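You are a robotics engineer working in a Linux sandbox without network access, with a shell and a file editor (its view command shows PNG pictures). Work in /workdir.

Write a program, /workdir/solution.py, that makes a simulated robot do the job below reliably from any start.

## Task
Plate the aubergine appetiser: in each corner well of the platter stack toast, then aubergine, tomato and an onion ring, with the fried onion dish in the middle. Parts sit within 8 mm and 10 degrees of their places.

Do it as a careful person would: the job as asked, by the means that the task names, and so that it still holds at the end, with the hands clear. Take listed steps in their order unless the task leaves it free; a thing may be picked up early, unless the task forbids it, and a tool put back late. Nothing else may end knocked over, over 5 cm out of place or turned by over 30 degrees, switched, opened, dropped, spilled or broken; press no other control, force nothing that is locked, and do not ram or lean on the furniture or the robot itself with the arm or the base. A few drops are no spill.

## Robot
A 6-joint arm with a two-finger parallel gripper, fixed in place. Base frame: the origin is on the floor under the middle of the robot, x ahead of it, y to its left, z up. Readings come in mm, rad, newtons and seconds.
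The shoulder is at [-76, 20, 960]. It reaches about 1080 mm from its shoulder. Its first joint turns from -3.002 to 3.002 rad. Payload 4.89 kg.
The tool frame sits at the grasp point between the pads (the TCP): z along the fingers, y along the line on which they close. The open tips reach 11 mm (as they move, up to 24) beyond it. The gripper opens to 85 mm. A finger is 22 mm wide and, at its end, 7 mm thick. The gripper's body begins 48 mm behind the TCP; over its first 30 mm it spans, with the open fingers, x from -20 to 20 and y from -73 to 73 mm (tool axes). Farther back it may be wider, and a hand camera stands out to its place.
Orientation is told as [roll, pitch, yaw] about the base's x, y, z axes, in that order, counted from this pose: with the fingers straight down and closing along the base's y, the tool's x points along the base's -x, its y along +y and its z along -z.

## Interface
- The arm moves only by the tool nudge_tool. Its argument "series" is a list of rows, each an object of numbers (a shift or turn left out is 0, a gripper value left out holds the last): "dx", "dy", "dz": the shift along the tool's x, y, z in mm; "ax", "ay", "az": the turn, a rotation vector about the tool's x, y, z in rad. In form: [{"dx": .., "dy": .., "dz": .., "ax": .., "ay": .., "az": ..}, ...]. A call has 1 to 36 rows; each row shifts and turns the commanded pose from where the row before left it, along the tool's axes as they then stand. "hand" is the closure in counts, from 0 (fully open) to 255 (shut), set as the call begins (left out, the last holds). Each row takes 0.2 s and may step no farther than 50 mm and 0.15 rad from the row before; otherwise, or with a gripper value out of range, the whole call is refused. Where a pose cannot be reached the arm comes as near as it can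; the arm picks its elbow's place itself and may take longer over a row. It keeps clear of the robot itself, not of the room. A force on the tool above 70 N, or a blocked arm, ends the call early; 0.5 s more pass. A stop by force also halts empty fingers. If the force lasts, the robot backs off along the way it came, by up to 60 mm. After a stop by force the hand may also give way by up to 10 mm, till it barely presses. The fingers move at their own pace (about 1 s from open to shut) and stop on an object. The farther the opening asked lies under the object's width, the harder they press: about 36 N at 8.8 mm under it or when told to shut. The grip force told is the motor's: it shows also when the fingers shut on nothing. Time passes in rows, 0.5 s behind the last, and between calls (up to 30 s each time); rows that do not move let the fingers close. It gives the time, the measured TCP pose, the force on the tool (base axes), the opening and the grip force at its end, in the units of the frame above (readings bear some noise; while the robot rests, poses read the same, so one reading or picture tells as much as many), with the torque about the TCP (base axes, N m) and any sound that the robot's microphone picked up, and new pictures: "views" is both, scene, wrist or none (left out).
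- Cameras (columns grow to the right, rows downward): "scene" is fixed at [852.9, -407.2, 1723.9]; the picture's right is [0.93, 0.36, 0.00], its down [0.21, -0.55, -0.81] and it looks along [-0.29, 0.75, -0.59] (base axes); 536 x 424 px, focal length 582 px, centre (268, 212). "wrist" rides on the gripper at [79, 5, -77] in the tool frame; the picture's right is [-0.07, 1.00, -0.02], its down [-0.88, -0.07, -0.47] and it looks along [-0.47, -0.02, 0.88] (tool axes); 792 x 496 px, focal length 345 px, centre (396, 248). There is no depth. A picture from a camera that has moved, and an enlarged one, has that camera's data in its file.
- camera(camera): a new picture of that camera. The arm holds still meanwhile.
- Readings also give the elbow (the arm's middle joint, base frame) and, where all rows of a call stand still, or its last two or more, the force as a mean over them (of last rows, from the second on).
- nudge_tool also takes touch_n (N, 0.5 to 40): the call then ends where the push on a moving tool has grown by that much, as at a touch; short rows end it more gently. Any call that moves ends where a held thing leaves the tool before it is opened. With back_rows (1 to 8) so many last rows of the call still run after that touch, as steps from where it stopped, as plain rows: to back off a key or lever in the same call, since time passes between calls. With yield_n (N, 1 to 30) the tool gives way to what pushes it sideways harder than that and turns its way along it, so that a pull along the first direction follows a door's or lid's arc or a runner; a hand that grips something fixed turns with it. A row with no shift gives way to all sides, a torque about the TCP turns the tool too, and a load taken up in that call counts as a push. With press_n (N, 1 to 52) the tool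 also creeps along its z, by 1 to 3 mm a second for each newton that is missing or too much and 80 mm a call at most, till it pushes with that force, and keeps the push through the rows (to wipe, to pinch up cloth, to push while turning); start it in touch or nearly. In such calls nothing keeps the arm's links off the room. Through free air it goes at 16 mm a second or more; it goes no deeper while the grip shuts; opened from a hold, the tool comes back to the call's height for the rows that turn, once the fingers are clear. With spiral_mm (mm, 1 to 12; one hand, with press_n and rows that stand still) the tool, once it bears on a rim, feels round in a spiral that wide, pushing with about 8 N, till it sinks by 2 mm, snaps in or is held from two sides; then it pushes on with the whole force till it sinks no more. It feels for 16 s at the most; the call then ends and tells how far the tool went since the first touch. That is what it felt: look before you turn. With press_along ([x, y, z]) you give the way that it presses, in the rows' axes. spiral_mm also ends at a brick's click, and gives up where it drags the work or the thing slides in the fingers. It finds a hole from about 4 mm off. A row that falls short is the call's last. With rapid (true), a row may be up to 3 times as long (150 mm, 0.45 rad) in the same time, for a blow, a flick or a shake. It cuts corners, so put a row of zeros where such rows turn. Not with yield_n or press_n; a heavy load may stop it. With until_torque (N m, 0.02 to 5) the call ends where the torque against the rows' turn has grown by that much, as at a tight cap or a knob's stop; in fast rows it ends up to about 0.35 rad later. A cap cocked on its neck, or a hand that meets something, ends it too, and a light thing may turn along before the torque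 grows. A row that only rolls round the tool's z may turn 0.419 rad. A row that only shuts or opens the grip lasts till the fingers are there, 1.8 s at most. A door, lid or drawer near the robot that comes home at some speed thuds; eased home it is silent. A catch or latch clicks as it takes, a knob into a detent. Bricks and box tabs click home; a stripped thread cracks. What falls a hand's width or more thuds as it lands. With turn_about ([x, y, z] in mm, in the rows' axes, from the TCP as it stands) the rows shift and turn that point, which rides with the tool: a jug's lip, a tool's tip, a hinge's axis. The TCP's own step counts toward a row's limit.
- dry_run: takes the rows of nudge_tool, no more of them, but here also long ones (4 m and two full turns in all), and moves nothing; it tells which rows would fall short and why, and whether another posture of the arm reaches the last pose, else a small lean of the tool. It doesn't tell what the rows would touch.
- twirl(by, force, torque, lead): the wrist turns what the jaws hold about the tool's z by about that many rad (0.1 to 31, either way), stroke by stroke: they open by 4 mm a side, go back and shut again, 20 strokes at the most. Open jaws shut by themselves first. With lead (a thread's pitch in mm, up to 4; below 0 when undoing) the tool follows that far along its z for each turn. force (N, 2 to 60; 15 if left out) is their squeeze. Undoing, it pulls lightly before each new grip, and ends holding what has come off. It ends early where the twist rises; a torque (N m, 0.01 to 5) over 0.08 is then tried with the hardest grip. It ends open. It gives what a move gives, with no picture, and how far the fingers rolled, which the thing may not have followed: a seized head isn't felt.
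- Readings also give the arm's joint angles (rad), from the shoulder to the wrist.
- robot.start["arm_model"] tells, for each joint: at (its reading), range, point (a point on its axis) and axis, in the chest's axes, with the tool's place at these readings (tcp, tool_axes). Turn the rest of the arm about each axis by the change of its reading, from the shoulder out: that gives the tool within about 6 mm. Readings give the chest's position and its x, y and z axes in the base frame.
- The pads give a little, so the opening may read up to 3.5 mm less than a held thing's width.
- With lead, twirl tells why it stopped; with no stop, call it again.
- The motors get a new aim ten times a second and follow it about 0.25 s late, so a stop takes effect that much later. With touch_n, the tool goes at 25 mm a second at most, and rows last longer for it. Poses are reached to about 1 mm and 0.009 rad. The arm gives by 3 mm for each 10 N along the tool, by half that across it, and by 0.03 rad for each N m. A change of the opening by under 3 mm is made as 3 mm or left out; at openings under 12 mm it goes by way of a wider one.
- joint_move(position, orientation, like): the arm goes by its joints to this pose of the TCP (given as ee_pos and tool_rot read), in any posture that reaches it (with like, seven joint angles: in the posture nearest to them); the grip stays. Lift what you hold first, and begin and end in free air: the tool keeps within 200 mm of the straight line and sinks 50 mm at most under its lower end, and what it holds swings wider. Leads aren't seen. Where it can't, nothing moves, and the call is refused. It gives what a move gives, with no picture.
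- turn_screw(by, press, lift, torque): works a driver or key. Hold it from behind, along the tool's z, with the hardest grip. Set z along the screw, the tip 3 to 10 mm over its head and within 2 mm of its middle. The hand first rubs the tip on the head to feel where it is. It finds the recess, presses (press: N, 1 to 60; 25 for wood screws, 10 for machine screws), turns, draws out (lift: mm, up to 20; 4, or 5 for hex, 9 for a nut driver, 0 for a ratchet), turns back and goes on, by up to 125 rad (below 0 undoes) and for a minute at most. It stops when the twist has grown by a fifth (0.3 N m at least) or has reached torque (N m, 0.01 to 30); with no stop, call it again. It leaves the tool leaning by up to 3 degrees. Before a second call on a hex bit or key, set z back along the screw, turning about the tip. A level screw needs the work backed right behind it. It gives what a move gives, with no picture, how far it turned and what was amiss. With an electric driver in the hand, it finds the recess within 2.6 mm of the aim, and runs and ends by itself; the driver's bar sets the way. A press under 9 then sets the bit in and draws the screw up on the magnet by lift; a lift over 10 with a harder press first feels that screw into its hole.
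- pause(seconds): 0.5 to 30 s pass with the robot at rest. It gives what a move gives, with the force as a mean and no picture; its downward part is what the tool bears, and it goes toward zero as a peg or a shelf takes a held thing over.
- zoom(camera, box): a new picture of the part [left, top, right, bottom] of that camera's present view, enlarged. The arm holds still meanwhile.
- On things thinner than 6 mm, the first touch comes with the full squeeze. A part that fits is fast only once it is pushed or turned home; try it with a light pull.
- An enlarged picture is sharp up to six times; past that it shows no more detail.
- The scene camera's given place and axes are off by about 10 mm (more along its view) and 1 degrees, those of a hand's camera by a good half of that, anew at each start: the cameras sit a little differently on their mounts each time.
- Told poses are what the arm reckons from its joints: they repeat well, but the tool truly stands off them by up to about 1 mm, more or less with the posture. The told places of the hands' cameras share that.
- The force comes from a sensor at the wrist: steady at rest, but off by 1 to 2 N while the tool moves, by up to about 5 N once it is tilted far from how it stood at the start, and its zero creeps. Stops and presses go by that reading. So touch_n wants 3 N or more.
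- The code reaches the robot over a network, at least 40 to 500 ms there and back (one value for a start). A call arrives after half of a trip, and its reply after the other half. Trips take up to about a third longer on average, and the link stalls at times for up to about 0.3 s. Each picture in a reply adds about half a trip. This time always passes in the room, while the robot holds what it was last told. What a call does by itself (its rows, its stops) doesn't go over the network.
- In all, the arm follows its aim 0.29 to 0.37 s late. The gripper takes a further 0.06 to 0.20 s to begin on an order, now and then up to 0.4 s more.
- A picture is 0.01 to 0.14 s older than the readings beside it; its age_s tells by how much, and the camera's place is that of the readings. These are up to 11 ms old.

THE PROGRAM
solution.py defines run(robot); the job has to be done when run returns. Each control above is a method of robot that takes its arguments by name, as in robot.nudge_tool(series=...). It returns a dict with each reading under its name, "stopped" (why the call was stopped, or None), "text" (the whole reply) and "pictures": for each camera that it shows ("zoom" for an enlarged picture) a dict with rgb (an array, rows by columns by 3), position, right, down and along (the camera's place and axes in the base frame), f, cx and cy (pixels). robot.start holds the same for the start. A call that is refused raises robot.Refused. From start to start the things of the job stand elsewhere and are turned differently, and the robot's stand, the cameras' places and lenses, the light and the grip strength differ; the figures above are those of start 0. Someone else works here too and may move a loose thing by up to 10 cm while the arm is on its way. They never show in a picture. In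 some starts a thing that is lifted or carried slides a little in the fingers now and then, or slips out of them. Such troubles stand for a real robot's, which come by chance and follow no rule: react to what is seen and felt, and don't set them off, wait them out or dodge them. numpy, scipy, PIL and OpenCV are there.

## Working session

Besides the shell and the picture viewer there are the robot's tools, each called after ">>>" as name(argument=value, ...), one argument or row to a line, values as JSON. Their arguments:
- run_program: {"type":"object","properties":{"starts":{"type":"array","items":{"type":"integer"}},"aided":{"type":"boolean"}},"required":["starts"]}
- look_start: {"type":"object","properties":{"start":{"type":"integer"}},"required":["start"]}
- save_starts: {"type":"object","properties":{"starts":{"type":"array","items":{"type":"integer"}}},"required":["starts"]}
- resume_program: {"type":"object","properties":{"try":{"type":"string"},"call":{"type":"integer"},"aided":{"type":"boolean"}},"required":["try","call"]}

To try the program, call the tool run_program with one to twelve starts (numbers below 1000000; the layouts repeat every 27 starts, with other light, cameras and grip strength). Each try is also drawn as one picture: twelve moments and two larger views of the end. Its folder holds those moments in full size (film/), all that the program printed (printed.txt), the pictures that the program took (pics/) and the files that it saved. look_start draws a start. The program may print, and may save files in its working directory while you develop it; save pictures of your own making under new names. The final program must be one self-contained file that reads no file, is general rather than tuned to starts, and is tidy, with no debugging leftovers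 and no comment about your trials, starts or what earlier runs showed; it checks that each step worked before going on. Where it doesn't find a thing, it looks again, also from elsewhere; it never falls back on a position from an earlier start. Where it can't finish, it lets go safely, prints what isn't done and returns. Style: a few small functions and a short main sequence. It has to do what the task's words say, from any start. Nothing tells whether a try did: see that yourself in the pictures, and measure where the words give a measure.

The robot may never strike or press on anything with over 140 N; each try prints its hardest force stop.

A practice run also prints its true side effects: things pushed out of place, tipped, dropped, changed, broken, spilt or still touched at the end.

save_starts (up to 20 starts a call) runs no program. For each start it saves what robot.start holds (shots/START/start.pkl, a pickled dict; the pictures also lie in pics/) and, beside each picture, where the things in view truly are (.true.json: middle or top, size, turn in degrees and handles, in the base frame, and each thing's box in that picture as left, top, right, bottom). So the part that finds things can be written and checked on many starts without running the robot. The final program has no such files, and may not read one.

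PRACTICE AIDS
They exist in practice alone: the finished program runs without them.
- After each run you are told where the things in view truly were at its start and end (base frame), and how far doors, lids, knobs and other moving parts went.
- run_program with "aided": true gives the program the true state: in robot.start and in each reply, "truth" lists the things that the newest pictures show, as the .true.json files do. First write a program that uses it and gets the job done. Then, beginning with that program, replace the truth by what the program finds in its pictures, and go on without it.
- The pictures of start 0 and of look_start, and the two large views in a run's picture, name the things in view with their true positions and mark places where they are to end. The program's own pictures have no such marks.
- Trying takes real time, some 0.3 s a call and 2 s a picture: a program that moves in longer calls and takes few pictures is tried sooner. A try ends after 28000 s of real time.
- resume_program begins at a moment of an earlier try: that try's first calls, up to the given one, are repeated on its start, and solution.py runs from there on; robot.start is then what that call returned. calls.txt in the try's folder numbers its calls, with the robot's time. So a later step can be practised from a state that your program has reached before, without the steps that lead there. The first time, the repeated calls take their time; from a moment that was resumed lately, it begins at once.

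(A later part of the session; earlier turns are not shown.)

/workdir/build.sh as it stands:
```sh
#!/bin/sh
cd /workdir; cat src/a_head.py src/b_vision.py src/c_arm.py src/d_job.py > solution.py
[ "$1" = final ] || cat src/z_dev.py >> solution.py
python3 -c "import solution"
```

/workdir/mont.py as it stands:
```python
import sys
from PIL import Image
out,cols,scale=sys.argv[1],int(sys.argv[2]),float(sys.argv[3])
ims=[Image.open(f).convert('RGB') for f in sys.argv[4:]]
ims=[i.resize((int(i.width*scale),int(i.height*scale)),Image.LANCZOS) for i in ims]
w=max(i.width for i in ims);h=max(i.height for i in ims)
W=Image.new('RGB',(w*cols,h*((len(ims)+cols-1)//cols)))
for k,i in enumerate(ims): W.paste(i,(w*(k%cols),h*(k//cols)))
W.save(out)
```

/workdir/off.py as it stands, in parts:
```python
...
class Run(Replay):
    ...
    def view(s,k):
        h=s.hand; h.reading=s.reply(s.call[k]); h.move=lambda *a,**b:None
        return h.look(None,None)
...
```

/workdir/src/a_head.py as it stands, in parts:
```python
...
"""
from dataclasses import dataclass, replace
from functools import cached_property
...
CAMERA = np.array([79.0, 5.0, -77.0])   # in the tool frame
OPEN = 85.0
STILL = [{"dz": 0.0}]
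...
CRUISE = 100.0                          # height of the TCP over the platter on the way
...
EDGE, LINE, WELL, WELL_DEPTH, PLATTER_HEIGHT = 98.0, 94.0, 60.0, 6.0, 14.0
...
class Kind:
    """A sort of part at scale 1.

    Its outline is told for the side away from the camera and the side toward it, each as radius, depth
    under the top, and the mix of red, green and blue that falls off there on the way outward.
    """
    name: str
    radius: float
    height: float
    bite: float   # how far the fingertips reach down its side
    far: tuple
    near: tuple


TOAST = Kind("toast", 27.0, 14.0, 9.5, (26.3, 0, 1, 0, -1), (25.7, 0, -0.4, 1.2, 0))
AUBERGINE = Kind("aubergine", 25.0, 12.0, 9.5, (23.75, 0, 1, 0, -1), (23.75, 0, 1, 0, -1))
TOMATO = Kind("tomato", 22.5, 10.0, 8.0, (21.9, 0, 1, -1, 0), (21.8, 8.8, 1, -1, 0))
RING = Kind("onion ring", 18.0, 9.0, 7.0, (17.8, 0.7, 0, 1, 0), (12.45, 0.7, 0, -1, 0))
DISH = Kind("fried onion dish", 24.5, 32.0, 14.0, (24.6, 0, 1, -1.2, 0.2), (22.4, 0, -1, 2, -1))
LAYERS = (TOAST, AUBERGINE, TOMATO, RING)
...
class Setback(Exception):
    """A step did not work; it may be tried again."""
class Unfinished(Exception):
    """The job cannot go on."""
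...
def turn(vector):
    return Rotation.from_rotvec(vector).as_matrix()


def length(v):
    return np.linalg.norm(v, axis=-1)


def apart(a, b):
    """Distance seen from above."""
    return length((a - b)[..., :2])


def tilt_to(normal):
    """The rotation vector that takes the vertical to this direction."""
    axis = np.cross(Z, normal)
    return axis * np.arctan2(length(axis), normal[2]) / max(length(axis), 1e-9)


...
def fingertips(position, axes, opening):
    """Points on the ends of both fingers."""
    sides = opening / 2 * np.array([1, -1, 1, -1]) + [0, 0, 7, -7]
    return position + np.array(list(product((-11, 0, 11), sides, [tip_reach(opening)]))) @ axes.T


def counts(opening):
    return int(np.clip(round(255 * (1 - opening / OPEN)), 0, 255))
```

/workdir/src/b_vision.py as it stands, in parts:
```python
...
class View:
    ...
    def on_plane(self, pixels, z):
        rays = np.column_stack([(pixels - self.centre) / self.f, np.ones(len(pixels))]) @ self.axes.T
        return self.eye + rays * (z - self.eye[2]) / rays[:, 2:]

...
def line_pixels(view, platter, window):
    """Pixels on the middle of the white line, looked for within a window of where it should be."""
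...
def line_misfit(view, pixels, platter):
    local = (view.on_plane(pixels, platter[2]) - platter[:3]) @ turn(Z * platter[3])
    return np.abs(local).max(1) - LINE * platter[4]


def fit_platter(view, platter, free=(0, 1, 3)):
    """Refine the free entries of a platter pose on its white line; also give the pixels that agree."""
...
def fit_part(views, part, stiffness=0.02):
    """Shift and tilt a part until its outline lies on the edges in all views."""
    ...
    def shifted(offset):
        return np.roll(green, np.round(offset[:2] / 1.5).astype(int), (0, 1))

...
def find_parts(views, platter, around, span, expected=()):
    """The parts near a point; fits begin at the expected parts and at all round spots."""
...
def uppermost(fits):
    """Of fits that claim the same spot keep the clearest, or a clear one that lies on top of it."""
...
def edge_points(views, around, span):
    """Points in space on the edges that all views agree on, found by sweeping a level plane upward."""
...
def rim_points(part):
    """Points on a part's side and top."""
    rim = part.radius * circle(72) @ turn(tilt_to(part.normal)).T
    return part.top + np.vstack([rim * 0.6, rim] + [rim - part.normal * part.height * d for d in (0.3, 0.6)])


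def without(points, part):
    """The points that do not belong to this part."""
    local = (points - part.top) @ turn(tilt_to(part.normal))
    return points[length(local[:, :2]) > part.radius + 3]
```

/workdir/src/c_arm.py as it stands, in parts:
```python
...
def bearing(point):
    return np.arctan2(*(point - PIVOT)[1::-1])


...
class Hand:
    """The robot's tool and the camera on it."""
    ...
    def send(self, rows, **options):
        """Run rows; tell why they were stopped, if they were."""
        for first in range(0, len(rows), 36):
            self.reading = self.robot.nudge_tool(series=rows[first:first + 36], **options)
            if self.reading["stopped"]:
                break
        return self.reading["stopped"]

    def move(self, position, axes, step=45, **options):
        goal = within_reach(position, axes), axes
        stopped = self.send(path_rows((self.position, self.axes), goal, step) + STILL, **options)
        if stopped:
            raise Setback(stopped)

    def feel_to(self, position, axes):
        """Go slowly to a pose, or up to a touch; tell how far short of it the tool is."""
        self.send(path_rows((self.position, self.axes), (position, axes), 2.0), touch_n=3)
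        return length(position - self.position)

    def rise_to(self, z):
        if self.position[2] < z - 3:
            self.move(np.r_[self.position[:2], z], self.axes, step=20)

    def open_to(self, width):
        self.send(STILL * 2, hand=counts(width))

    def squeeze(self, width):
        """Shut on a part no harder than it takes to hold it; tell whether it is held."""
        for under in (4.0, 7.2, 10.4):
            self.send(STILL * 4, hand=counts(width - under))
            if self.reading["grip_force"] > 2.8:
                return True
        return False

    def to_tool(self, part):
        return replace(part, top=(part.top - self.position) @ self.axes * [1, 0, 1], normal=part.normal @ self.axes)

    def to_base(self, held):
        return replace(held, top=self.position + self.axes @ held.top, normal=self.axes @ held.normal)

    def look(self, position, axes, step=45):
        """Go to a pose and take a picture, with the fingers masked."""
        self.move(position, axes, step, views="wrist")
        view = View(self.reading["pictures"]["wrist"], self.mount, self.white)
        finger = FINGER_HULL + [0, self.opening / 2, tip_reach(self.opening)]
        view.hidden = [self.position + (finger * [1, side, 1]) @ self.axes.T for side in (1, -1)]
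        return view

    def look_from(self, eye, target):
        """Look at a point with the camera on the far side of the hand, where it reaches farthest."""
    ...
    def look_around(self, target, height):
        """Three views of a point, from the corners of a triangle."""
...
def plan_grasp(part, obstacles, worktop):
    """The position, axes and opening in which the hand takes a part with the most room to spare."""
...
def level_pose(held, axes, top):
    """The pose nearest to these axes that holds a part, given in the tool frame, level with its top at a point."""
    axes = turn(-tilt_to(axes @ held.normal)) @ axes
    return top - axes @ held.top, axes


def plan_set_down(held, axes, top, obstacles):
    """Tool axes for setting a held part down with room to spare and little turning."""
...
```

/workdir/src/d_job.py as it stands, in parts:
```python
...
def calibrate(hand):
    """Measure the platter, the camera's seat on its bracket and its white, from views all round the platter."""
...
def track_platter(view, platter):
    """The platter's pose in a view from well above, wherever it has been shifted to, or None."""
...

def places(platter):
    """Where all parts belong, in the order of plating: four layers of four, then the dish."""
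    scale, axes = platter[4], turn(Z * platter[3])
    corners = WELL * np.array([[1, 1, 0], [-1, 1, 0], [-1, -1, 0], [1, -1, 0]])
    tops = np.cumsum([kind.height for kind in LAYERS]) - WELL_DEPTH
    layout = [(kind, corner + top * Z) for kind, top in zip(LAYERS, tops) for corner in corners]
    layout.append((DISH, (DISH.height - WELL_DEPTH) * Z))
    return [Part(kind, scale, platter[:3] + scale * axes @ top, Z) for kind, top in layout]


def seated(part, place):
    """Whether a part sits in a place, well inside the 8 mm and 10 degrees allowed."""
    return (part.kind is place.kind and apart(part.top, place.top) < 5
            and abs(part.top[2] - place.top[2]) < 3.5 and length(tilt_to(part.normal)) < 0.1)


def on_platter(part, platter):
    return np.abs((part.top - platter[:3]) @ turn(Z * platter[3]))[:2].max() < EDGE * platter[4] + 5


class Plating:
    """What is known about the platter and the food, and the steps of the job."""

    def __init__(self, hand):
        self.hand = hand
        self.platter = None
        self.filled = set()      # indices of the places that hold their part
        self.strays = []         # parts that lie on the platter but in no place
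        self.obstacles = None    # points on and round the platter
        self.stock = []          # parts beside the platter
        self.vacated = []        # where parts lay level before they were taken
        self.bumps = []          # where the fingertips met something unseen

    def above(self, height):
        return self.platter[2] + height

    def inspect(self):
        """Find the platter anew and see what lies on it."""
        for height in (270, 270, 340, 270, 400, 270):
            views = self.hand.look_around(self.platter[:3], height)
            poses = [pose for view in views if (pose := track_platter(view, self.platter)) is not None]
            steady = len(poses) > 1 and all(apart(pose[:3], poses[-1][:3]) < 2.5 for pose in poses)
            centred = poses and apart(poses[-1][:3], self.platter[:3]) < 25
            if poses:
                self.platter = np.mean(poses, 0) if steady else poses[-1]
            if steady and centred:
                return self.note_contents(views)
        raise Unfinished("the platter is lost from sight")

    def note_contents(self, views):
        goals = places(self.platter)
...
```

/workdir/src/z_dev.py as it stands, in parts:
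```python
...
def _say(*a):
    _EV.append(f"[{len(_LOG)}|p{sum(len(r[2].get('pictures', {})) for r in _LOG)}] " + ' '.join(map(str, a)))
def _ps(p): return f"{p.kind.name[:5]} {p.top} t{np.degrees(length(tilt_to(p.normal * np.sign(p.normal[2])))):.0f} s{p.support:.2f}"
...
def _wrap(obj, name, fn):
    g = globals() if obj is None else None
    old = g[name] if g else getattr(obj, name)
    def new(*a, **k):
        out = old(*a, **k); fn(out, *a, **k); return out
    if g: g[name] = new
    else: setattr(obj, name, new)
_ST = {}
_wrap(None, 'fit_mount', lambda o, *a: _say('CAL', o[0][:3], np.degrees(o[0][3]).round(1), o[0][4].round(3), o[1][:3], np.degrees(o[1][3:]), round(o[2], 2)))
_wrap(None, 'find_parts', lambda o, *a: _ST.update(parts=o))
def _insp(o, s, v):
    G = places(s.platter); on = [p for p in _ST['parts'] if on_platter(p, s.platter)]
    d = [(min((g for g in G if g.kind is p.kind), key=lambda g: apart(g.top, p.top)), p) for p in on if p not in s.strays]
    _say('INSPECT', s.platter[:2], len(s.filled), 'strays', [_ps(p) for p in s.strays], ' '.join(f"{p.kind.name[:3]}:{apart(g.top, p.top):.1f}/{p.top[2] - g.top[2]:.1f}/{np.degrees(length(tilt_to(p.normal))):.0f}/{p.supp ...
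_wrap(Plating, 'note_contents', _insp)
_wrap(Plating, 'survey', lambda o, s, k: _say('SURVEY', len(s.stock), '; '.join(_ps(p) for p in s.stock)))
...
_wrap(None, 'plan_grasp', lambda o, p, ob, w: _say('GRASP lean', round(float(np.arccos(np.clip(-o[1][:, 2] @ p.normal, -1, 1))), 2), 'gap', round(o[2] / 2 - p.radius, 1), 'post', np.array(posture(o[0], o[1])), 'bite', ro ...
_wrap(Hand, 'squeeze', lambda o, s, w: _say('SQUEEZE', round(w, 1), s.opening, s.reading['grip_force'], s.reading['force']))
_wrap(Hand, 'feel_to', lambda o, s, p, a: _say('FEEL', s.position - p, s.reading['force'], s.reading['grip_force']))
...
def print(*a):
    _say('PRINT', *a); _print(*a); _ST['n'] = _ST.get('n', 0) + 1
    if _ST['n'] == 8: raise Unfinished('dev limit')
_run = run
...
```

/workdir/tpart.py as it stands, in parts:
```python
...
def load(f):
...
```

View /workdir/pics/m.png

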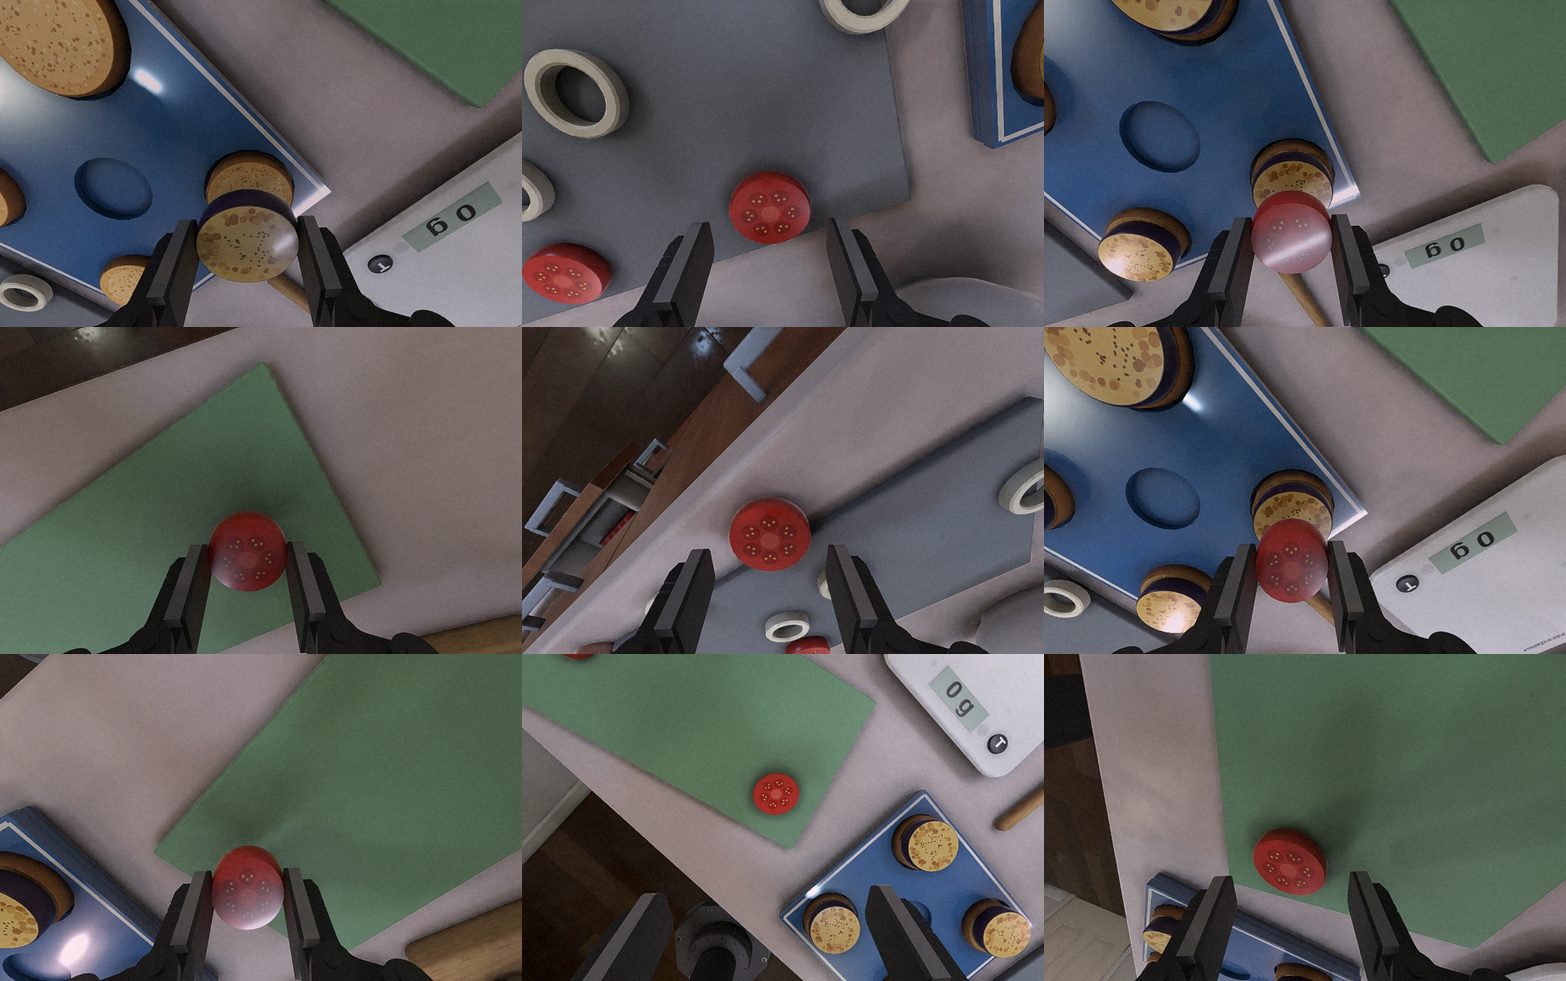

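```bash
cd /workdir && python3 - <<'E'
from off import *
for f in glob.glob('shots/23/pics/*scene*.true.json')+glob.glob('shots/23/*scene*.true.json'):
    d=json.load(open(f)); d=d if isinstance(d,list) else d.get('things',d)
    for t in d:
        if 'tomato' in str(t)[:60]: print(str(t)[:200])
r=Run('008_start23')
for k in (58,88,102,132,146):
    v=r.view(k); pl=r.pl.copy()
    for w in (12,5,2):
        px=line_pixels(v,pl,w); loc=(v.on_plane(px,pl[2])-pl[:3])@turn(Z*pl[3]); side=np.abs(loc).argmax(1)*2+(loc[np.arange(len(loc)),np.abs(loc).argmax(1)]>0); m=line_misfit(v,px,pl)
        print(k,w,[(int((side==s).sum()),int((np.abs(m[side==s])<1).sum()),np.median(m[side==s]).round(1) if (side==s).any() else None) for s in range(4)])
E
grep -B3 -A3 "PRINT Trying again: the [to][on]" runs/008_start21/events.txt | cut -c1-250
```

```text
{'name': 'tomato slice', 'centre': [429.0, 481.0, 867.0], 'size': [43.0, 43.0, 10.0], 'yaw': 135.0, 'tilt': 13, 'foot_top_z': [857.0, 877.0], 'box': [217, 281, 236, 300]}
{'name': 'tomato slice', 'centre': [476.0, 637.0, 871.0], 'size': [43.0, 43.0, 10.0], 'yaw': 63.0, 'tilt': 0, 'foot_top_z': [866.0, 876.0], 'box': [274, 243, 293, 260]}
{'name': 'tomato slice', 'centre': [575.0, 552.0, 871.0], 'size': [43.0, 43.0, 10.0], 'yaw': 156.0, 'tilt': 0, 'foot_top_z': [866.0, 876.0], 'box': [288, 292, 308, 311]}
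{'name': 'tomato slice', 'centre': [606.0, 439.0, 871.0], 'size': [43.0, 43.0, 10.0], 'yaw': 164.0, 'tilt': 0, 'foot_top_z': [866.0, 876.0], 'box': [269, 340, 290, 362]}
58 12 [(0, 0, None), (7, 0, np.float64(8.3)), (12, 12, np.float64(0.2)), (34, 34, np.float64(-0.1))]
58 5 [(0, 0, None), (3, 1, np.float64(-4.2)), (13, 13, np.float64(0.1)), (35, 35, np.float64(-0.1))]
58 2 [(0, 0, None), (2, 2, np.float64(0.4)), (13, 13, np.float64(0.1)), (36, 36, np.float64(-0.1))]
88 12 [(34, 34, np.float64(0.3)), (21, 19, np.float64(-0.8)), (6, 1, np.float64(-1.9)), (0, 0, None)]
88 5 [(36, 36, np.float64(0.3)), (21, 19, np.float64(-0.8)), (4, 1, np.float64(1.9)), (0, 0, None)]
88 2 [(36, 36, np.float64(0.3)), (19, 19, np.float64(-0.8)), (4, 4, np.float64(-0.9)), (0, 0, None)]
102 12 [(34, 34, np.float64(0.2)), (17, 15, np.float64(-0.6)), (3, 1, np.float64(-1.1)), (0, 0, None)]
102 5 [(36, 36, np.float64(0.2)), (17, 15, np.float64(-0.6)), (5, 3, np.float64(-0.1)), (0, 0, None)]
102 2 [(37, 37, np.float64(0.2)), (16, 15, np.float64(-0.6)), (6, 5, np.float64(-0.1)), (0, 0, None)]
132 12 [(0, 0, None), (3, 1, np.float64(-0.5)), (10, 9, np.float64(0.1)), (30, 30, np.float64(-0.1))]
132 5 [(0, 0, None), (3, 1, np.float64(-0.5)), (11, 11, np.float64(0.1)), (31, 31, np.float64(-0.1))]
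132 2 [(0, 0, None), (3, 1, np.float64(-0.5)), (12, 12, np.float64(0.1)), (32, 32, np.float64(-0.1))]
146 12 [(0, 0, None), (6, 0, np.float64(1.7)), (19, 19, np.float64(0.4)), (34, 33, np.float64(-0.3))]
146 5 [(0, 0, None), (7, 0, np.float64(1.7)), (20, 20, np.float64(0.4)), (35, 35, np.float64(-0.3))]
146 2 [(0, 0, None), (5, 1, np.float64(1.1)), (20, 20, np.float64(0.4)), (36, 36, np.float64(-0.3))]
[159|p74] ONEVIEW 0.3 [ 0.2 -0.2  0.6] [-0.8 -0.2 -0.2] 0.88
[161|p74] FEEL [0.4 0.1 0.6] [0.5, 0.3, -0.2] 5.5
[168|p77] INSPECT [503.2 631.6] 5 strays ['toast [495.7 546.1 888.7] t9 s0.86'] aub:0.2/-0.2/0/1.00 toa:0.3/-0.1/1/0.99 aub:0.2/0.2/0/0.96
[177|p86] PRINT Trying again: the toast is not where it was seen
[183|p89] INSPECT [503.2 631.5] 7 strays [] toa:0.4/-0.4/1/1.00 aub:0.5/-0.8/0/1.00 aub:0.2/-0.2/0/0.98 aub:0.7/1.3/2/0.85
[186|p92] MEASURE auber [161.7 885.2 879.4] t19 s1.00 shift [-0.2 -0.1  0.2] 835
[186|p92] GRASP lean 0.1 gap 5.0 post [735.3   1.3  -1.5] bite 9.3 crowd 0.0
--
[408|p184] ONEVIEW 0.3 [-0.6 -0.  -0.3] [-0.8 -0.4  0. ] 0.75
[410|p184] FEEL [ 0.3  0.5 -0.5] [0.4, -0.3, -1.1] 7.0
[417|p187] INSPECT [503.  631.6] 14 strays ['onion [496.3 547.7 903.8] t24 s0.68'] oni:0.5/0.0/0/1.00 oni:0.4/0.4/1/1.00 oni:0.9/0.1/1/0.97
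[420|p190] PRINT Trying again: the onion ring is not where it was seen
[426|p193] INSPECT [503.2 631.5] 16 strays [] oni:0.5/-0.7/1/1.00 oni:0.5/-0.2/1/1.00 oni:0.9/-0.7/0/0.99 oni:0.4/-1.0/1/0.91
[429|p196] MEASURE fried [730.6 256.6 901.1] t2 s1.00 shift [-0.4  0.   0.1] 234
[429|p196] GRASP lean 0.0 gap 5.0 post [626.5   0.2  -1.4] bite 13.8 crowd 0.0
```

```bash
cd /workdir && python3 - <<'E'
from off import *
r=Run('008_start23')
for k in (58,88,102,132,146):
    v=r.view(k); pl=r.pl.copy(); pl[:2]=260.7,698.4
    o=fit_platter(v,pl); print(k,o[0]-pl,len(o[1]))
    change = np.diag([1, 1, 1, 0.01, 0.01])[[0,1,3]]
    for window in (12, 5, 2):
        pixels = line_pixels(v, pl, window)
        fit = least_squares(lambda step: line_misfit(v, pixels, pl + step @ change),np.zeros(3), loss="cauchy", f_scale=window / 5)
        pl = pl + fit.x @ change; print('  ',len(pixels),fit.x,(np.abs(fit.fun)<1).sum(),fit.status)
    sides = np.abs((v.on_plane(pixels, pl[2]) - pl[:3]) @ turn(Z * pl[3])).argmax(1); print(np.bincount(sides))
E
```

```text
58 [5.  6.6 0.  0.  0. ] 0
   52 [6.2 8.3 0. ] 47 2
   52 [-1.1 -1.6  0. ] 50 2
   53 [-0.1 -0.1  0. ] 53 2
[ 2 51]
88 [ 3.3 -2.8  0.   0.   0. ] 0
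   59 [ 2.2 -2.1  0.4] 54 2
   59 [ 0.9 -0.6 -0.1] 55 2
   60 [ 0.2 -0.1 -0. ] 57 2
[56  4]
102 [-0.1 -0.2  0.   0.   0. ] 0
   57 [-0.2 -0.1  0.2] 52 2
   57 [-0.3  0.2  0.1] 55 2
   58 [ 0.4 -0.2 -0.1] 57 2
[52  6]
132 [-1.  -1.8  0.  -0.   0. ] 0
   45 [ 0.4  0.1 -0. ] 40 2
   44 [-0.9 -1.3 -0. ] 44 2
   46 [-0.4 -0.6 -0. ] 45 2
[ 2 44]
146 [1.4 1.1 0.  0.  0. ] 0
   59 [ 1.4  1.1 -0.1] 55 2
   61 [0.1 0.2 0.2] 59 2
   62 [-0.1 -0.1 -0. ] 61 2
[ 5 57]
```

```bash
cd /workdir && python3 - <<'E'
from off import *
import collections
names=collections.Counter()
for s in range(27):
    T={}
    for f in glob.glob(f'shots/{s}/pics/*.true.json'):
        d=json.load(open(f)); d=d if isinstance(d,list) else d.get('things',d)
        for t in d: T[(t['name'],tuple(t.get('centre',t.get('top',[]))))]=t
    T=list(T.values())
    for t in T: names[t['name']]+=1
    if s==0:
        for t in T: print(str(t)[:170])
print(names)
E
python3 mont.py pics/m.png 4 0.72 $(for s in 0 1 3 4 5 7 8 9 10 11 12 13; do ls shots/$s/pics/*scene.png; done)
```

```text
{'name': 'square platter', 'centre': [400.0, 583.0, 869.0], 'size': [191.0, 191.0, 14.0], 'yaw': -42.0, 'tilt': 0, 'foot_top_z': [862.0, 876.0], 'box': [185, 198, 293, 26
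{'name': 'toast round', 'centre': [215.0, 688.0, 877.0], 'size': [53.0, 53.0, 14.0], 'yaw': -151.0, 'tilt': 0, 'foot_top_z': [870.0, 884.0], 'box': [177, 183, 198, 198]}
{'name': 'toast round', 'centre': [188.0, 809.0, 877.0], 'size': [53.0, 53.0, 14.0], 'yaw': 107.0, 'tilt': 0, 'foot_top_z': [870.0, 884.0], 'box': [189, 159, 208, 173]}
{'name': 'toast round', 'centre': [238.0, 764.0, 877.0], 'size': [53.0, 53.0, 14.0], 'yaw': 79.0, 'tilt': 0, 'foot_top_z': [870.0, 884.0], 'box': [198, 170, 218, 185]}
{'name': 'toast round', 'centre': [90.0, 753.0, 877.0], 'size': [53.0, 53.0, 14.0], 'yaw': -67.0, 'tilt': 0, 'foot_top_z': [870.0, 884.0], 'box': [147, 163, 167, 177]}
{'name': 'aubergine slice', 'centre': [45.0, 819.0, 876.0], 'size': [49.0, 49.0, 12.0], 'yaw': -51.0, 'tilt': 0, 'foot_top_z': [870.0, 882.0], 'box': [146, 150, 163, 162]
{'name': 'aubergine slice', 'centre': [289.0, 701.0, 876.0], 'size': [49.0, 49.0, 12.0], 'yaw': 173.0, 'tilt': 0, 'foot_top_z': [870.0, 882.0], 'box': [206, 187, 225, 201
{'name': 'aubergine slice', 'centre': [170.0, 658.0, 876.0], 'size': [49.0, 49.0, 12.0], 'yaw': 136.0, 'tilt': 0, 'foot_top_z': [870.0, 882.0], 'box': [157, 187, 176, 201
{'name': 'aubergine slice', 'centre': [95.0, 904.0, 876.0], 'size': [49.0, 49.0, 12.0], 'yaw': 59.0, 'tilt': 0, 'foot_top_z': [870.0, 882.0], 'box': [175, 139, 192, 150]}
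{'name': 'tomato slice', 'centre': [452.0, 395.0, 867.0], 'size': [44.0, 44.0, 10.0], 'yaw': -51.0, 'tilt': 0, 'foot_top_z': [862.0, 872.0], 'box': [216, 281, 237, 298]}
{'name': 'tomato slice', 'centre': [540.0, 314.0, 867.0], 'size': [44.0, 44.0, 10.0], 'yaw': -146.0, 'tilt': 0, 'foot_top_z': [862.0, 872.0], 'box': [240, 317, 262, 337]}
{'name': 'tomato slice', 'centre': [658.0, 401.0, 875.0], 'size': [44.0, 44.0, 10.0], 'yaw': 135.0, 'tilt': 0, 'foot_top_z': [870.0, 880.0], 'box': [311, 299, 333, 318]}
{'name': 'tomato slice', 'centre': [715.0, 351.0, 875.0], 'size': [44.0, 44.0, 10.0], 'yaw': 127.0, 'tilt': 0, 'foot_top_z': [870.0, 880.0], 'box': [332, 324, 355, 344]}
{'name': 'onion ring', 'centre': [549.0, 413.0, 874.0], 'size': [35.0, 35.0, 9.0], 'yaw': -81.0, 'tilt': 0, 'foot_top_z': [870.0, 879.0], 'box': [264, 285, 281, 299]}
{'name': 'onion ring', 'centre': [738.0, 302.0, 874.0], 'size': [35.0, 35.0, 9.0], 'yaw': 150.0, 'tilt': 0, 'foot_top_z': [870.0, 879.0], 'box': [339, 347, 359, 365]}
{'name': 'onion ring', 'centre': [477.0, 464.0, 874.0], 'size': [35.0, 35.0, 9.0], 'yaw': -56.0, 'tilt': 0, 'foot_top_z': [870.0, 879.0], 'box': [241, 262, 257, 275]}
Counter({'toast round': 108, 'tomato slice': 108, 'aubergine slice': 107, 'onion ring': 82, 'square platter': 27})
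```

View /workdir/pics/m.png

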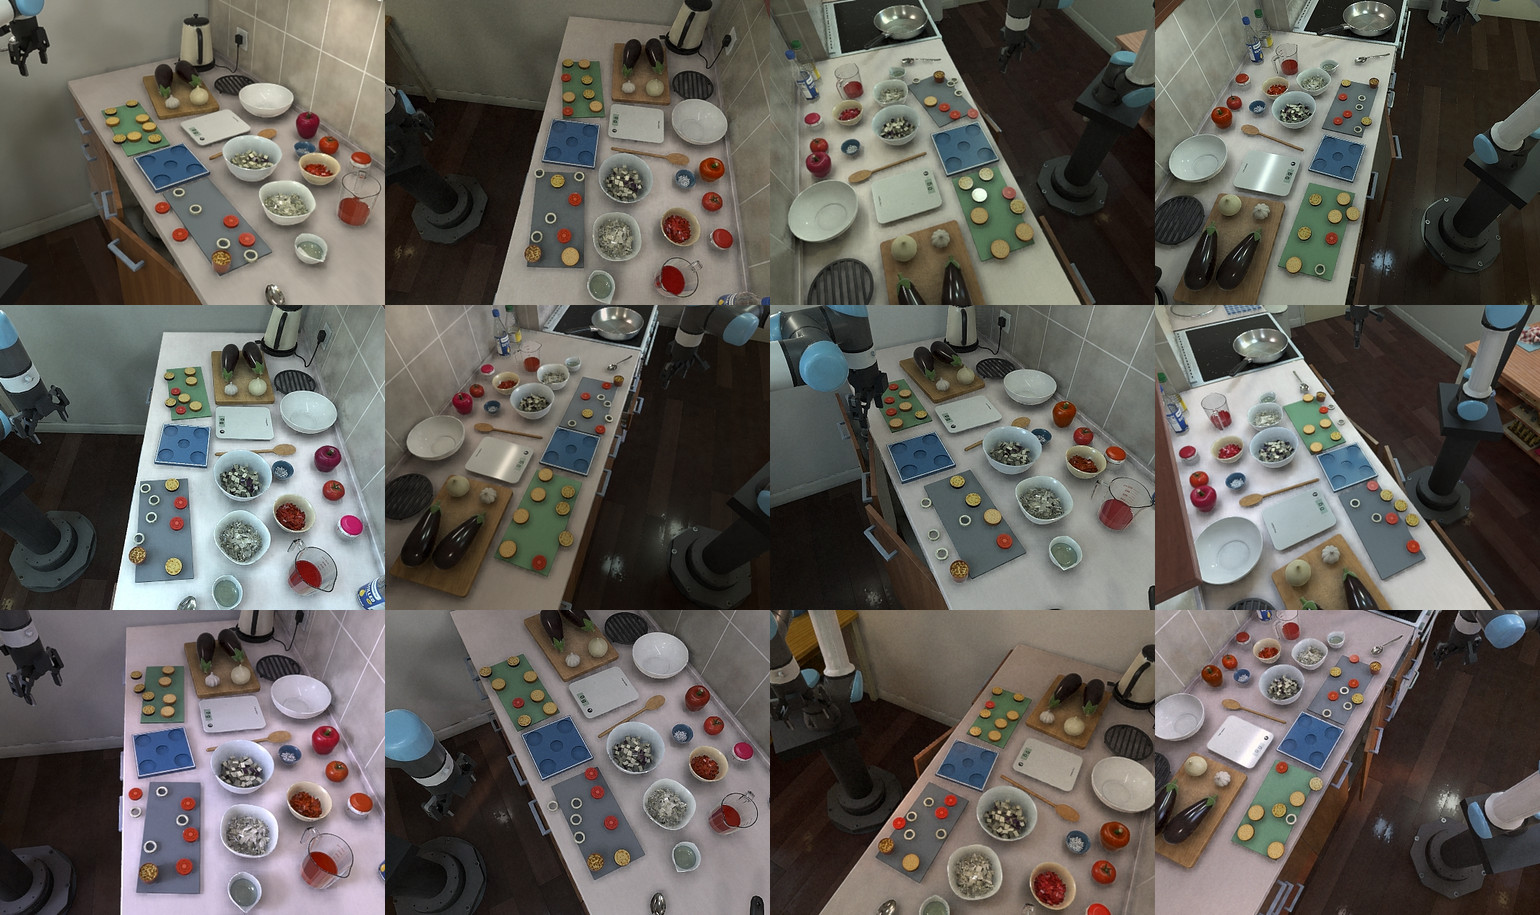

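```bash
cd /workdir && cp -r src src_008 && python3 - <<'E'
import re
def sub(f,a,b):
    s=open(f).read(); assert s.count(a)==1,(f,a,s.count(a)); open(f,'w').write(s.replace(a,b))
A,B,C,D,V=['src/'+f for f in ('a_head.py','b_vision.py','c_arm.py','d_job.py','z_dev.py')]
sub(A,'''    bite: float   # how far the fingertips reach down its side
''','''    bite: float    # how far the fingertips reach down its side
    pinch: float   # how far under its width the fingers shut
''')
sub(A,'14.0, 9.5, (26.3','14.0, 9.5, 4.0, (26.3')
sub(A,'12.0, 9.5, (23.75','12.0, 9.5, 4.0, (23.75')
sub(A,'10.0, 8.0, (21.9','10.0, 8.0, 5.0, (21.9')
sub(A,'9.0, 7.0, (17.8','9.0, 7.0, 4.5, (17.8')
sub(A,'32.0, 14.0, (24.6','32.0, 14.0, 4.0, (24.6')
sub(C,'''    def squeeze(self, width):
        """Shut on a part no harder than it takes to hold it; tell whether it is held."""
        for under in (4.0, 7.2, 10.4):
            self.send(STILL * 4, hand=counts(width - under))
            if self.reading["grip_force"] > 2.8:
                return True
        return False
''','''    def squeeze(self, part):
        """Shut gently on a part, giving soft food time to yield; tell whether it is held."""
        for further in (0, 0, 0, 3):
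            stopped = self.send(STILL * 4, hand=counts(2 * part.radius - part.kind.pinch - further))
            if not stopped and self.reading["grip_force"] > 1.3:
                return True
        return False
''')
sub(C,'> 0.8\n','> 0.6\n')
s=open(D).read()
i=s.index('def seated'); 
s=s[:i]+'''def seated(part, place):
    """Whether a part sits in a place, inside the 8 mm and 10 degrees allowed; a well's rim must not prop it up."""
    return (part.kind is place.kind and apart(part.top, place.top) < 5 and abs(part.top[2] - place.top[2]) < 3.5
            and length(tilt_to(part.normal)) < (0.09 if part.kind in (TOAST, DISH) else 0.16))


def on_platter(part, platter):
    return np.abs((part.top - platter[:3]) @ turn(Z * platter[3]))[:2].max() < EDGE * platter[4] + 5


def beneath(place, others, within):
    """Whether one of the other parts lies in this place or over it."""
    return any(apart(place.top, other.top) < within and place.top[2] < other.top[2] + 1 for other in others)


class Plating:
    """What is known about the platter and the food, and the steps of the job."""

    def __init__(self, hand):
        self.hand = hand
        self.platter = None
        self.held = None         # the part in the fingers, in the tool frame
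        self.filled = set()      # indices of the places that hold their part
        self.strays = []         # parts that lie on the platter but in no place
        self.obstacles = None    # points on and round the platter
        self.stock = []          # parts beside the platter
        self.vacated = []        # where parts lay level before they were taken
        self.bumps = []          # where the fingertips met something unseen

    def above(self, height):
        return self.platter[2] + height

    def locate_platter(self):
        """Find the platter anew; give views of it."""
        for height in (285, 285, 340, 285, 400, 285):
            views = self.hand.look_around(self.platter[:3], height)
            poses = [pose for view in views if (pose := track_platter(view, self.platter)) is not None]
            steady = len(poses) > 1 and all(apart(pose[:3], poses[-1][:3]) < 2.5 for pose in poses)
            centred = poses and apart(poses[-1][:3], self.platter[:3]) < 25
            if poses:
                self.platter = np.mean(poses, 0) if steady else poses[-1]
            if steady and centred:
                return views
        raise Unfinished("the platter is lost from sight")

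    def contents(self, views, goals):
        """The uppermost parts on the platter, with a closer look wherever they are not as expected."""
        parts = [p for p in find_parts(views, self.platter, self.platter[:3], 130, goals) if on_platter(p, self.platter)]
        filled = [goals[index] for index in sorted(self.filled)]
        tops = [goal for k, goal in enumerate(filled) if not beneath(goal, filled[k + 1:], 1)]
        doubts = [goal.top for goal in tops if not any(seated(part, goal) for part in parts)]
        doubts += [part.top for part in parts if not any(seated(part, goal) for goal in tops)]
        while doubts:
            spot = doubts[0]
            close = find_parts(self.hand.look_around(spot, 210), self.platter, spot, 40, goals + parts)
            parts = [p for p in parts if apart(p.top, spot) > 45] + [p for p in close if apart(p.top, spot) < 55]
            parts = [p for p in uppermost(parts) if on_platter(p, self.platter)]
            doubts = [doubt for doubt in doubts if apart(doubt, spot) > 35]
        return parts

    def inspect(self):
        """See what lies on the platter; give the indices of the places that are still empty."""
        views = self.locate_platter()
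        goals = places(self.platter)
        parts = self.contents(views, goals)
        self.strays = [part for part in parts if not any(seated(part, goal) for goal in goals)]
        shown = [goal for goal in goals if any(seated(part, goal) for part in parts)]
        covers = [replace(stray, top=stray.top - Z * (stray.height - 3)) for stray in self.strays]
        self.filled = {index for index, goal in enumerate(goals)
                       if beneath(goal, shown, 1) or index in self.filled and beneath(goal, covers, 45)}
        self.obstacles = np.vstack([edge_points(views, self.platter[:3], 170)] + [rim_points(p) for p in parts])
        return [index for index in range(len(goals)) if index not in self.filled]

    def survey(self, kind):
        """Look along the worktop on both sides of the platter, from other places again while a kind is missing."""
        quarters = np.round((bearing(self.platter[:3]) - self.platter[3]) / (np.pi / 2))
        across, along, _ = turn(Z * (self.platter[3] + quarters * np.pi / 2)).T
        for back, height, end in ((-90, 320, 420), (-170, 290, -480), (-10, 360, 540)):
            feet = [self.platter[:3] + along * way + across * back for way in np.linspace(-end, end, 8)]
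            views = [self.hand.look_from(foot + height * Z, foot + 70 * across) for foot in feet]
            parts = find_parts(views, self.platter, self.platter[:3], abs(end) + 180)
            self.stock = [part for part in parts if not on_platter(part, self.platter)]
            if any(part.kind is kind for part in self.stock):
                return
        raise Unfinished(f"no further {kind.name} was found")

    def choose(self, kind):
        """A stray of this kind, or else the clearest and nearest one in stock, which is struck off the list."""
        for stray in self.strays:
            if stray.kind is kind:
                return stray
        if not any(part.kind is kind for part in self.stock):
            self.survey(kind)
        part = min((part for part in self.stock if part.kind is kind),
                   key=lambda part: (part.support < 0.75, apart(part.top, self.platter[:3])))
        self.stock.remove(part)
        return part

    def restock(self, part):
        if not on_platter(part, self.platter):
            self.stock.append(part)

    def measure(self, guess):
        """Look closely at where a part was last seen; give it and the points of what stands round it."""
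        settled = [places(self.platter)[index] for index in self.filled]
        for _ in range(3):
            centre = np.r_[guess.top[:2], self.platter[2]]
            views = self.hand.look_around(centre + 8 * Z, 220)
            parts = find_parts(views, self.platter, centre, 120, [guess])
            loose = [p for p in parts if p.kind is guess.kind
                     and not any(p.kind is place.kind and length(p.top - place.top) < 6 for place in settled)]
            if not loose:
                break
            guess = min(loose, key=lambda part: length(part.top - guess.top))
            if apart(guess.top, centre) < 25:
                rims = [rim_points(part) for part in parts if part is not guess]
                return guess, np.vstack([without(edge_points(views, centre, 100), guess)] + rims + self.bumps)
        raise Setback(f"the {guess.kind.name} is not where it was seen")

    def grasp(self, part, obstacles):
        """Shut the fingers on a part's edge, having checked from just above that it still lies there."""
        hand = self.hand
        position, axes, opening = plan_grasp(part, obstacles, self.above(-PLATTER_HEIGHT * part.scale))
        hover = position + (part.kind.bite + 12) * part.normal
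        hand.move(np.r_[hover[:2], self.above(CRUISE)], axes, hand=counts(opening))
        again = fit_part([hand.look(hover, axes, step=25)], part, stiffness=1.0)
        if again.support < 0.4 or length(again.top - part.top) > 3.5:
            raise Setback(f"the {part.kind.name} has moved")
        hand.move(hover - 7 * part.normal, axes)
        if hand.feel_to(position, axes) > 2.5:
            self.bumps.append(fingertips(hand.position, axes, opening).repeat(10, 0))
            raise Setback(f"a finger met something beside the {part.kind.name}")
        if not hand.squeeze(part):
            raise Setback(f"the fingers missed the {part.kind.name}")

    def pick(self, guess):
        """Measure a part, take it and lift it."""
        part, obstacles = self.measure(guess)
        try:
            self.grasp(part, obstacles)
        except Setback:
            self.restock(part)
            raise
        if part.normal[2] > 0.995 and not on_platter(part, self.platter):
            self.vacated.append(part)
        self.held = self.hand.to_tool(part)
        self.hand.move(self.hand.position + 20 * part.normal, self.hand.axes, step=8)

    def carry(self, goal, obstacles):
        """Bring the held part level over a goal and see how it now sits in the fingers; give that view."""
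        hand = self.hand
        axes = plan_set_down(self.held, hand.axes, goal.top, without(obstacles, goal))
        position, axes = level_pose(self.held, axes, goal.top + 25 * Z)
        hand.rise_to(self.above(CRUISE))
        hand.move(np.r_[position[:2], self.above(CRUISE)], axes, step=35)
        view = hand.look(position, axes, step=20)
        if not hand.holding:
            raise Setback(f"the {self.held.kind.name} slipped out of the fingers")
        seen = fit_part([view], hand.to_base(self.held), stiffness=0.3)
        if seen.support > 0.4:
            self.held = hand.to_tool(seen)
        return view

    def set_down(self, goal):
        """Lower the held part onto a goal and let go."""
        hand = self.hand
        position, axes = level_pose(self.held, hand.axes, goal.top + 0.5 * Z)
        floor = max(goal.top[2] - goal.height, self.above(0) if on_platter(goal, self.platter) else -np.inf)
        position[2] += max(floor + 1 - fingertips(position, axes, hand.opening)[:, 2].min(), 0)
        hand.move(position + 8 * Z, axes, step=8)
        hand.feel_to(position, axes)
        self.let_go()

    def let_go(self):
        """Open the fingers a little, lift the hand clear, then open them fully."""
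        hand = self.hand
        if self.held or hand.holding:
            hand.open_to(hand.opening + 12)
        self.held = None
        hand.move(hand.position + 20 * Z, hand.axes, step=10)
        hand.rise_to(self.above(CRUISE))
        hand.open_to(OPEN)

    def place(self, index):
        """Put the held part in a place on the platter, following the platter if it has been shifted."""
        hand = self.hand
        for tracked in (False, True, True, True):
            view = self.carry(places(self.platter)[index], self.obstacles)
            platter = confirm_platter(view, self.platter, tracked)
            if platter is not None:
                self.set_down(places(platter)[index])
                return self.filled.add(index)
            hand.rise_to(self.above(CRUISE))
            view = hand.look(self.platter[:3] - hand.axes @ (CAMERA + 270 * turn(-0.25 * Y) @ Z), hand.axes, step=30)
            platter = track_platter(view, self.platter)
            if platter is not None:
                self.obstacles = self.obstacles + platter[:3] - self.platter[:3]
                self.platter = platter
        raise Setback("the platter's line is not to be seen")

    def put_aside(self):
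        """Lay the held part where another one lay before."""
        free = [spot for spot in self.vacated if apart(spot.top, self.platter[:3]) > 1.5 * EDGE
                and all(apart(spot.top, part.top) > self.held.radius + part.radius + 5 for part in self.stock)]
        if not free:
            raise Setback(f"there is no free spot for the {self.held.kind.name}")
        spot = min(free, key=lambda spot: apart(spot.top, self.platter[:3]))
        goal = replace(self.held, top=spot.top + (self.held.height - spot.height) * Z, normal=Z, support=1.0)
        self.carry(goal, np.vstack([rim_points(part) for part in self.stock + [goal]]))
        self.set_down(goal)
        self.stock.append(goal)

    def fill(self, index):
        """Fill a place, or clear away a part that lies in the way there."""
        goal = places(self.platter)[index]
        in_the_way = [stray for stray in self.strays if apart(stray.top, goal.top) < stray.radius + goal.radius + 5]
        part = max(in_the_way, key=lambda stray: stray.top[2]) if in_the_way else self.choose(goal.kind)
        self.pick(part)
        if part.kind is goal.kind and len(in_the_way) < 2:
            self.place(index)
        else:
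            self.put_aside()

    def free_hand(self):
        """After a trouble: lay down what is still held, note where a lost part fell, and lift the hand clear."""
        hand = self.hand
        with suppress(Setback):
            if self.held and hand.holding:
                return self.put_aside()
        if self.held and hand.holding:
            hand.feel_to(np.r_[hand.position[:2], self.above(0)], hand.axes)
        if self.held:
            self.restock(replace(hand.to_base(self.held), support=1.0))
        with suppress(Setback):
            self.let_go()


def run(robot):
    job = Plating(Hand(robot))
    names = [kind.name for kind in LAYERS for _ in range(4)] + [DISH.name]
    try:
        job.platter = calibrate(job.hand)
        for _ in range(3 * len(names)):
            try:
                empty = job.inspect()
                if not empty:
                    return print("The appetiser is plated.")
                job.fill(empty[0])
            except Setback as setback:
                print(f"Trying again: {setback}")
                job.free_hand()
        raise Unfinished("too many tries")
    except (Setback, Unfinished, robot.Refused) as trouble:
        missing = [name for index, name in enumerate(names) if index not in job.filled]
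        print(f"Not finished: {trouble}. Not in place: {', '.join(missing)}.")
        if job.platter is not None:
            job.free_hand()
'''
s=s.replace('''def places(platter):''','''def confirm_platter(view, platter, tracked):
    """The platter's pose if a close view shows it unmoved, else None. Just after tracking, one side is enough."""
    refined, pixels = fit_platter(view, platter)
    if len(pixels) and apart(refined[:3], platter[:3]) < 3:
        return refined
    return platter if tracked and len(line_pixels(view, platter, 1.5)) >= 20 else None


def places(platter):''')
open(D,'w').write(s)
sub(A,'from dataclasses','from contextlib import suppress\nfrom dataclasses')
sub(V,'''_wrap(None, 'find_parts', lambda o, *a: _ST.update(parts=o))
def _insp(o, s, v):
    G = places(s.platter); on = [p for p in _ST['parts'] if on_platter(p, s.platter)]''','''_wrap(Plating, 'contents', lambda o, *a: _ST.update(parts=o))
def _fp(o, v, pl, ar, span, *a):
    if span == 130: _ST['far'] = o
    if span == 40: _say('CLOSE', ar, 'far', [_ps(p) for p in _ST['far'] if apart(p.top, ar) < 55], 'near', [_ps(p) for p in o if apart(p.top, ar) < 55])
_wrap(None, 'find_parts', _fp)
_wrap(None, 'confirm_platter', lambda o, v, p, t: _say('CONFIRM', t, None if o is None else (o - p)[:2]))
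def _insp(o, s):
    G = places(s.platter); on = _ST['parts']''')
sub(V,"'note_contents'","'inspect'")
sub(V,"round(w, 1), s.opening","w.kind.name[:5], round(2 * w.radius, 1), s.opening")
sub(V,"_ST['n'] == 8","_ST['n'] == 8 and 'Trying' in a[0]")
E
./build.sh; cat > ev.sh <<'E'
#!/bin/sh
# brief digest of runs
for d in runs/$1*; do echo "== $d"; grep -e CAL -e PRINT -e CLOSE -e STOPPED -e Error -e CPU -e "strays \['" $d/events.txt | sed 's/; the commanded.*\[/ [/' | cut -c1-${2:-210}; echo "reconfirm $(grep -c 'CONFIRM.*None' $d/events.txt); surveys $(grep SURVEY $d/events.txt | awk '{printf $3" "}')"; grep INSPECT $d/events.txt | tail -1; done
E
chmod +x ev.sh
```

```text
(no output)
```

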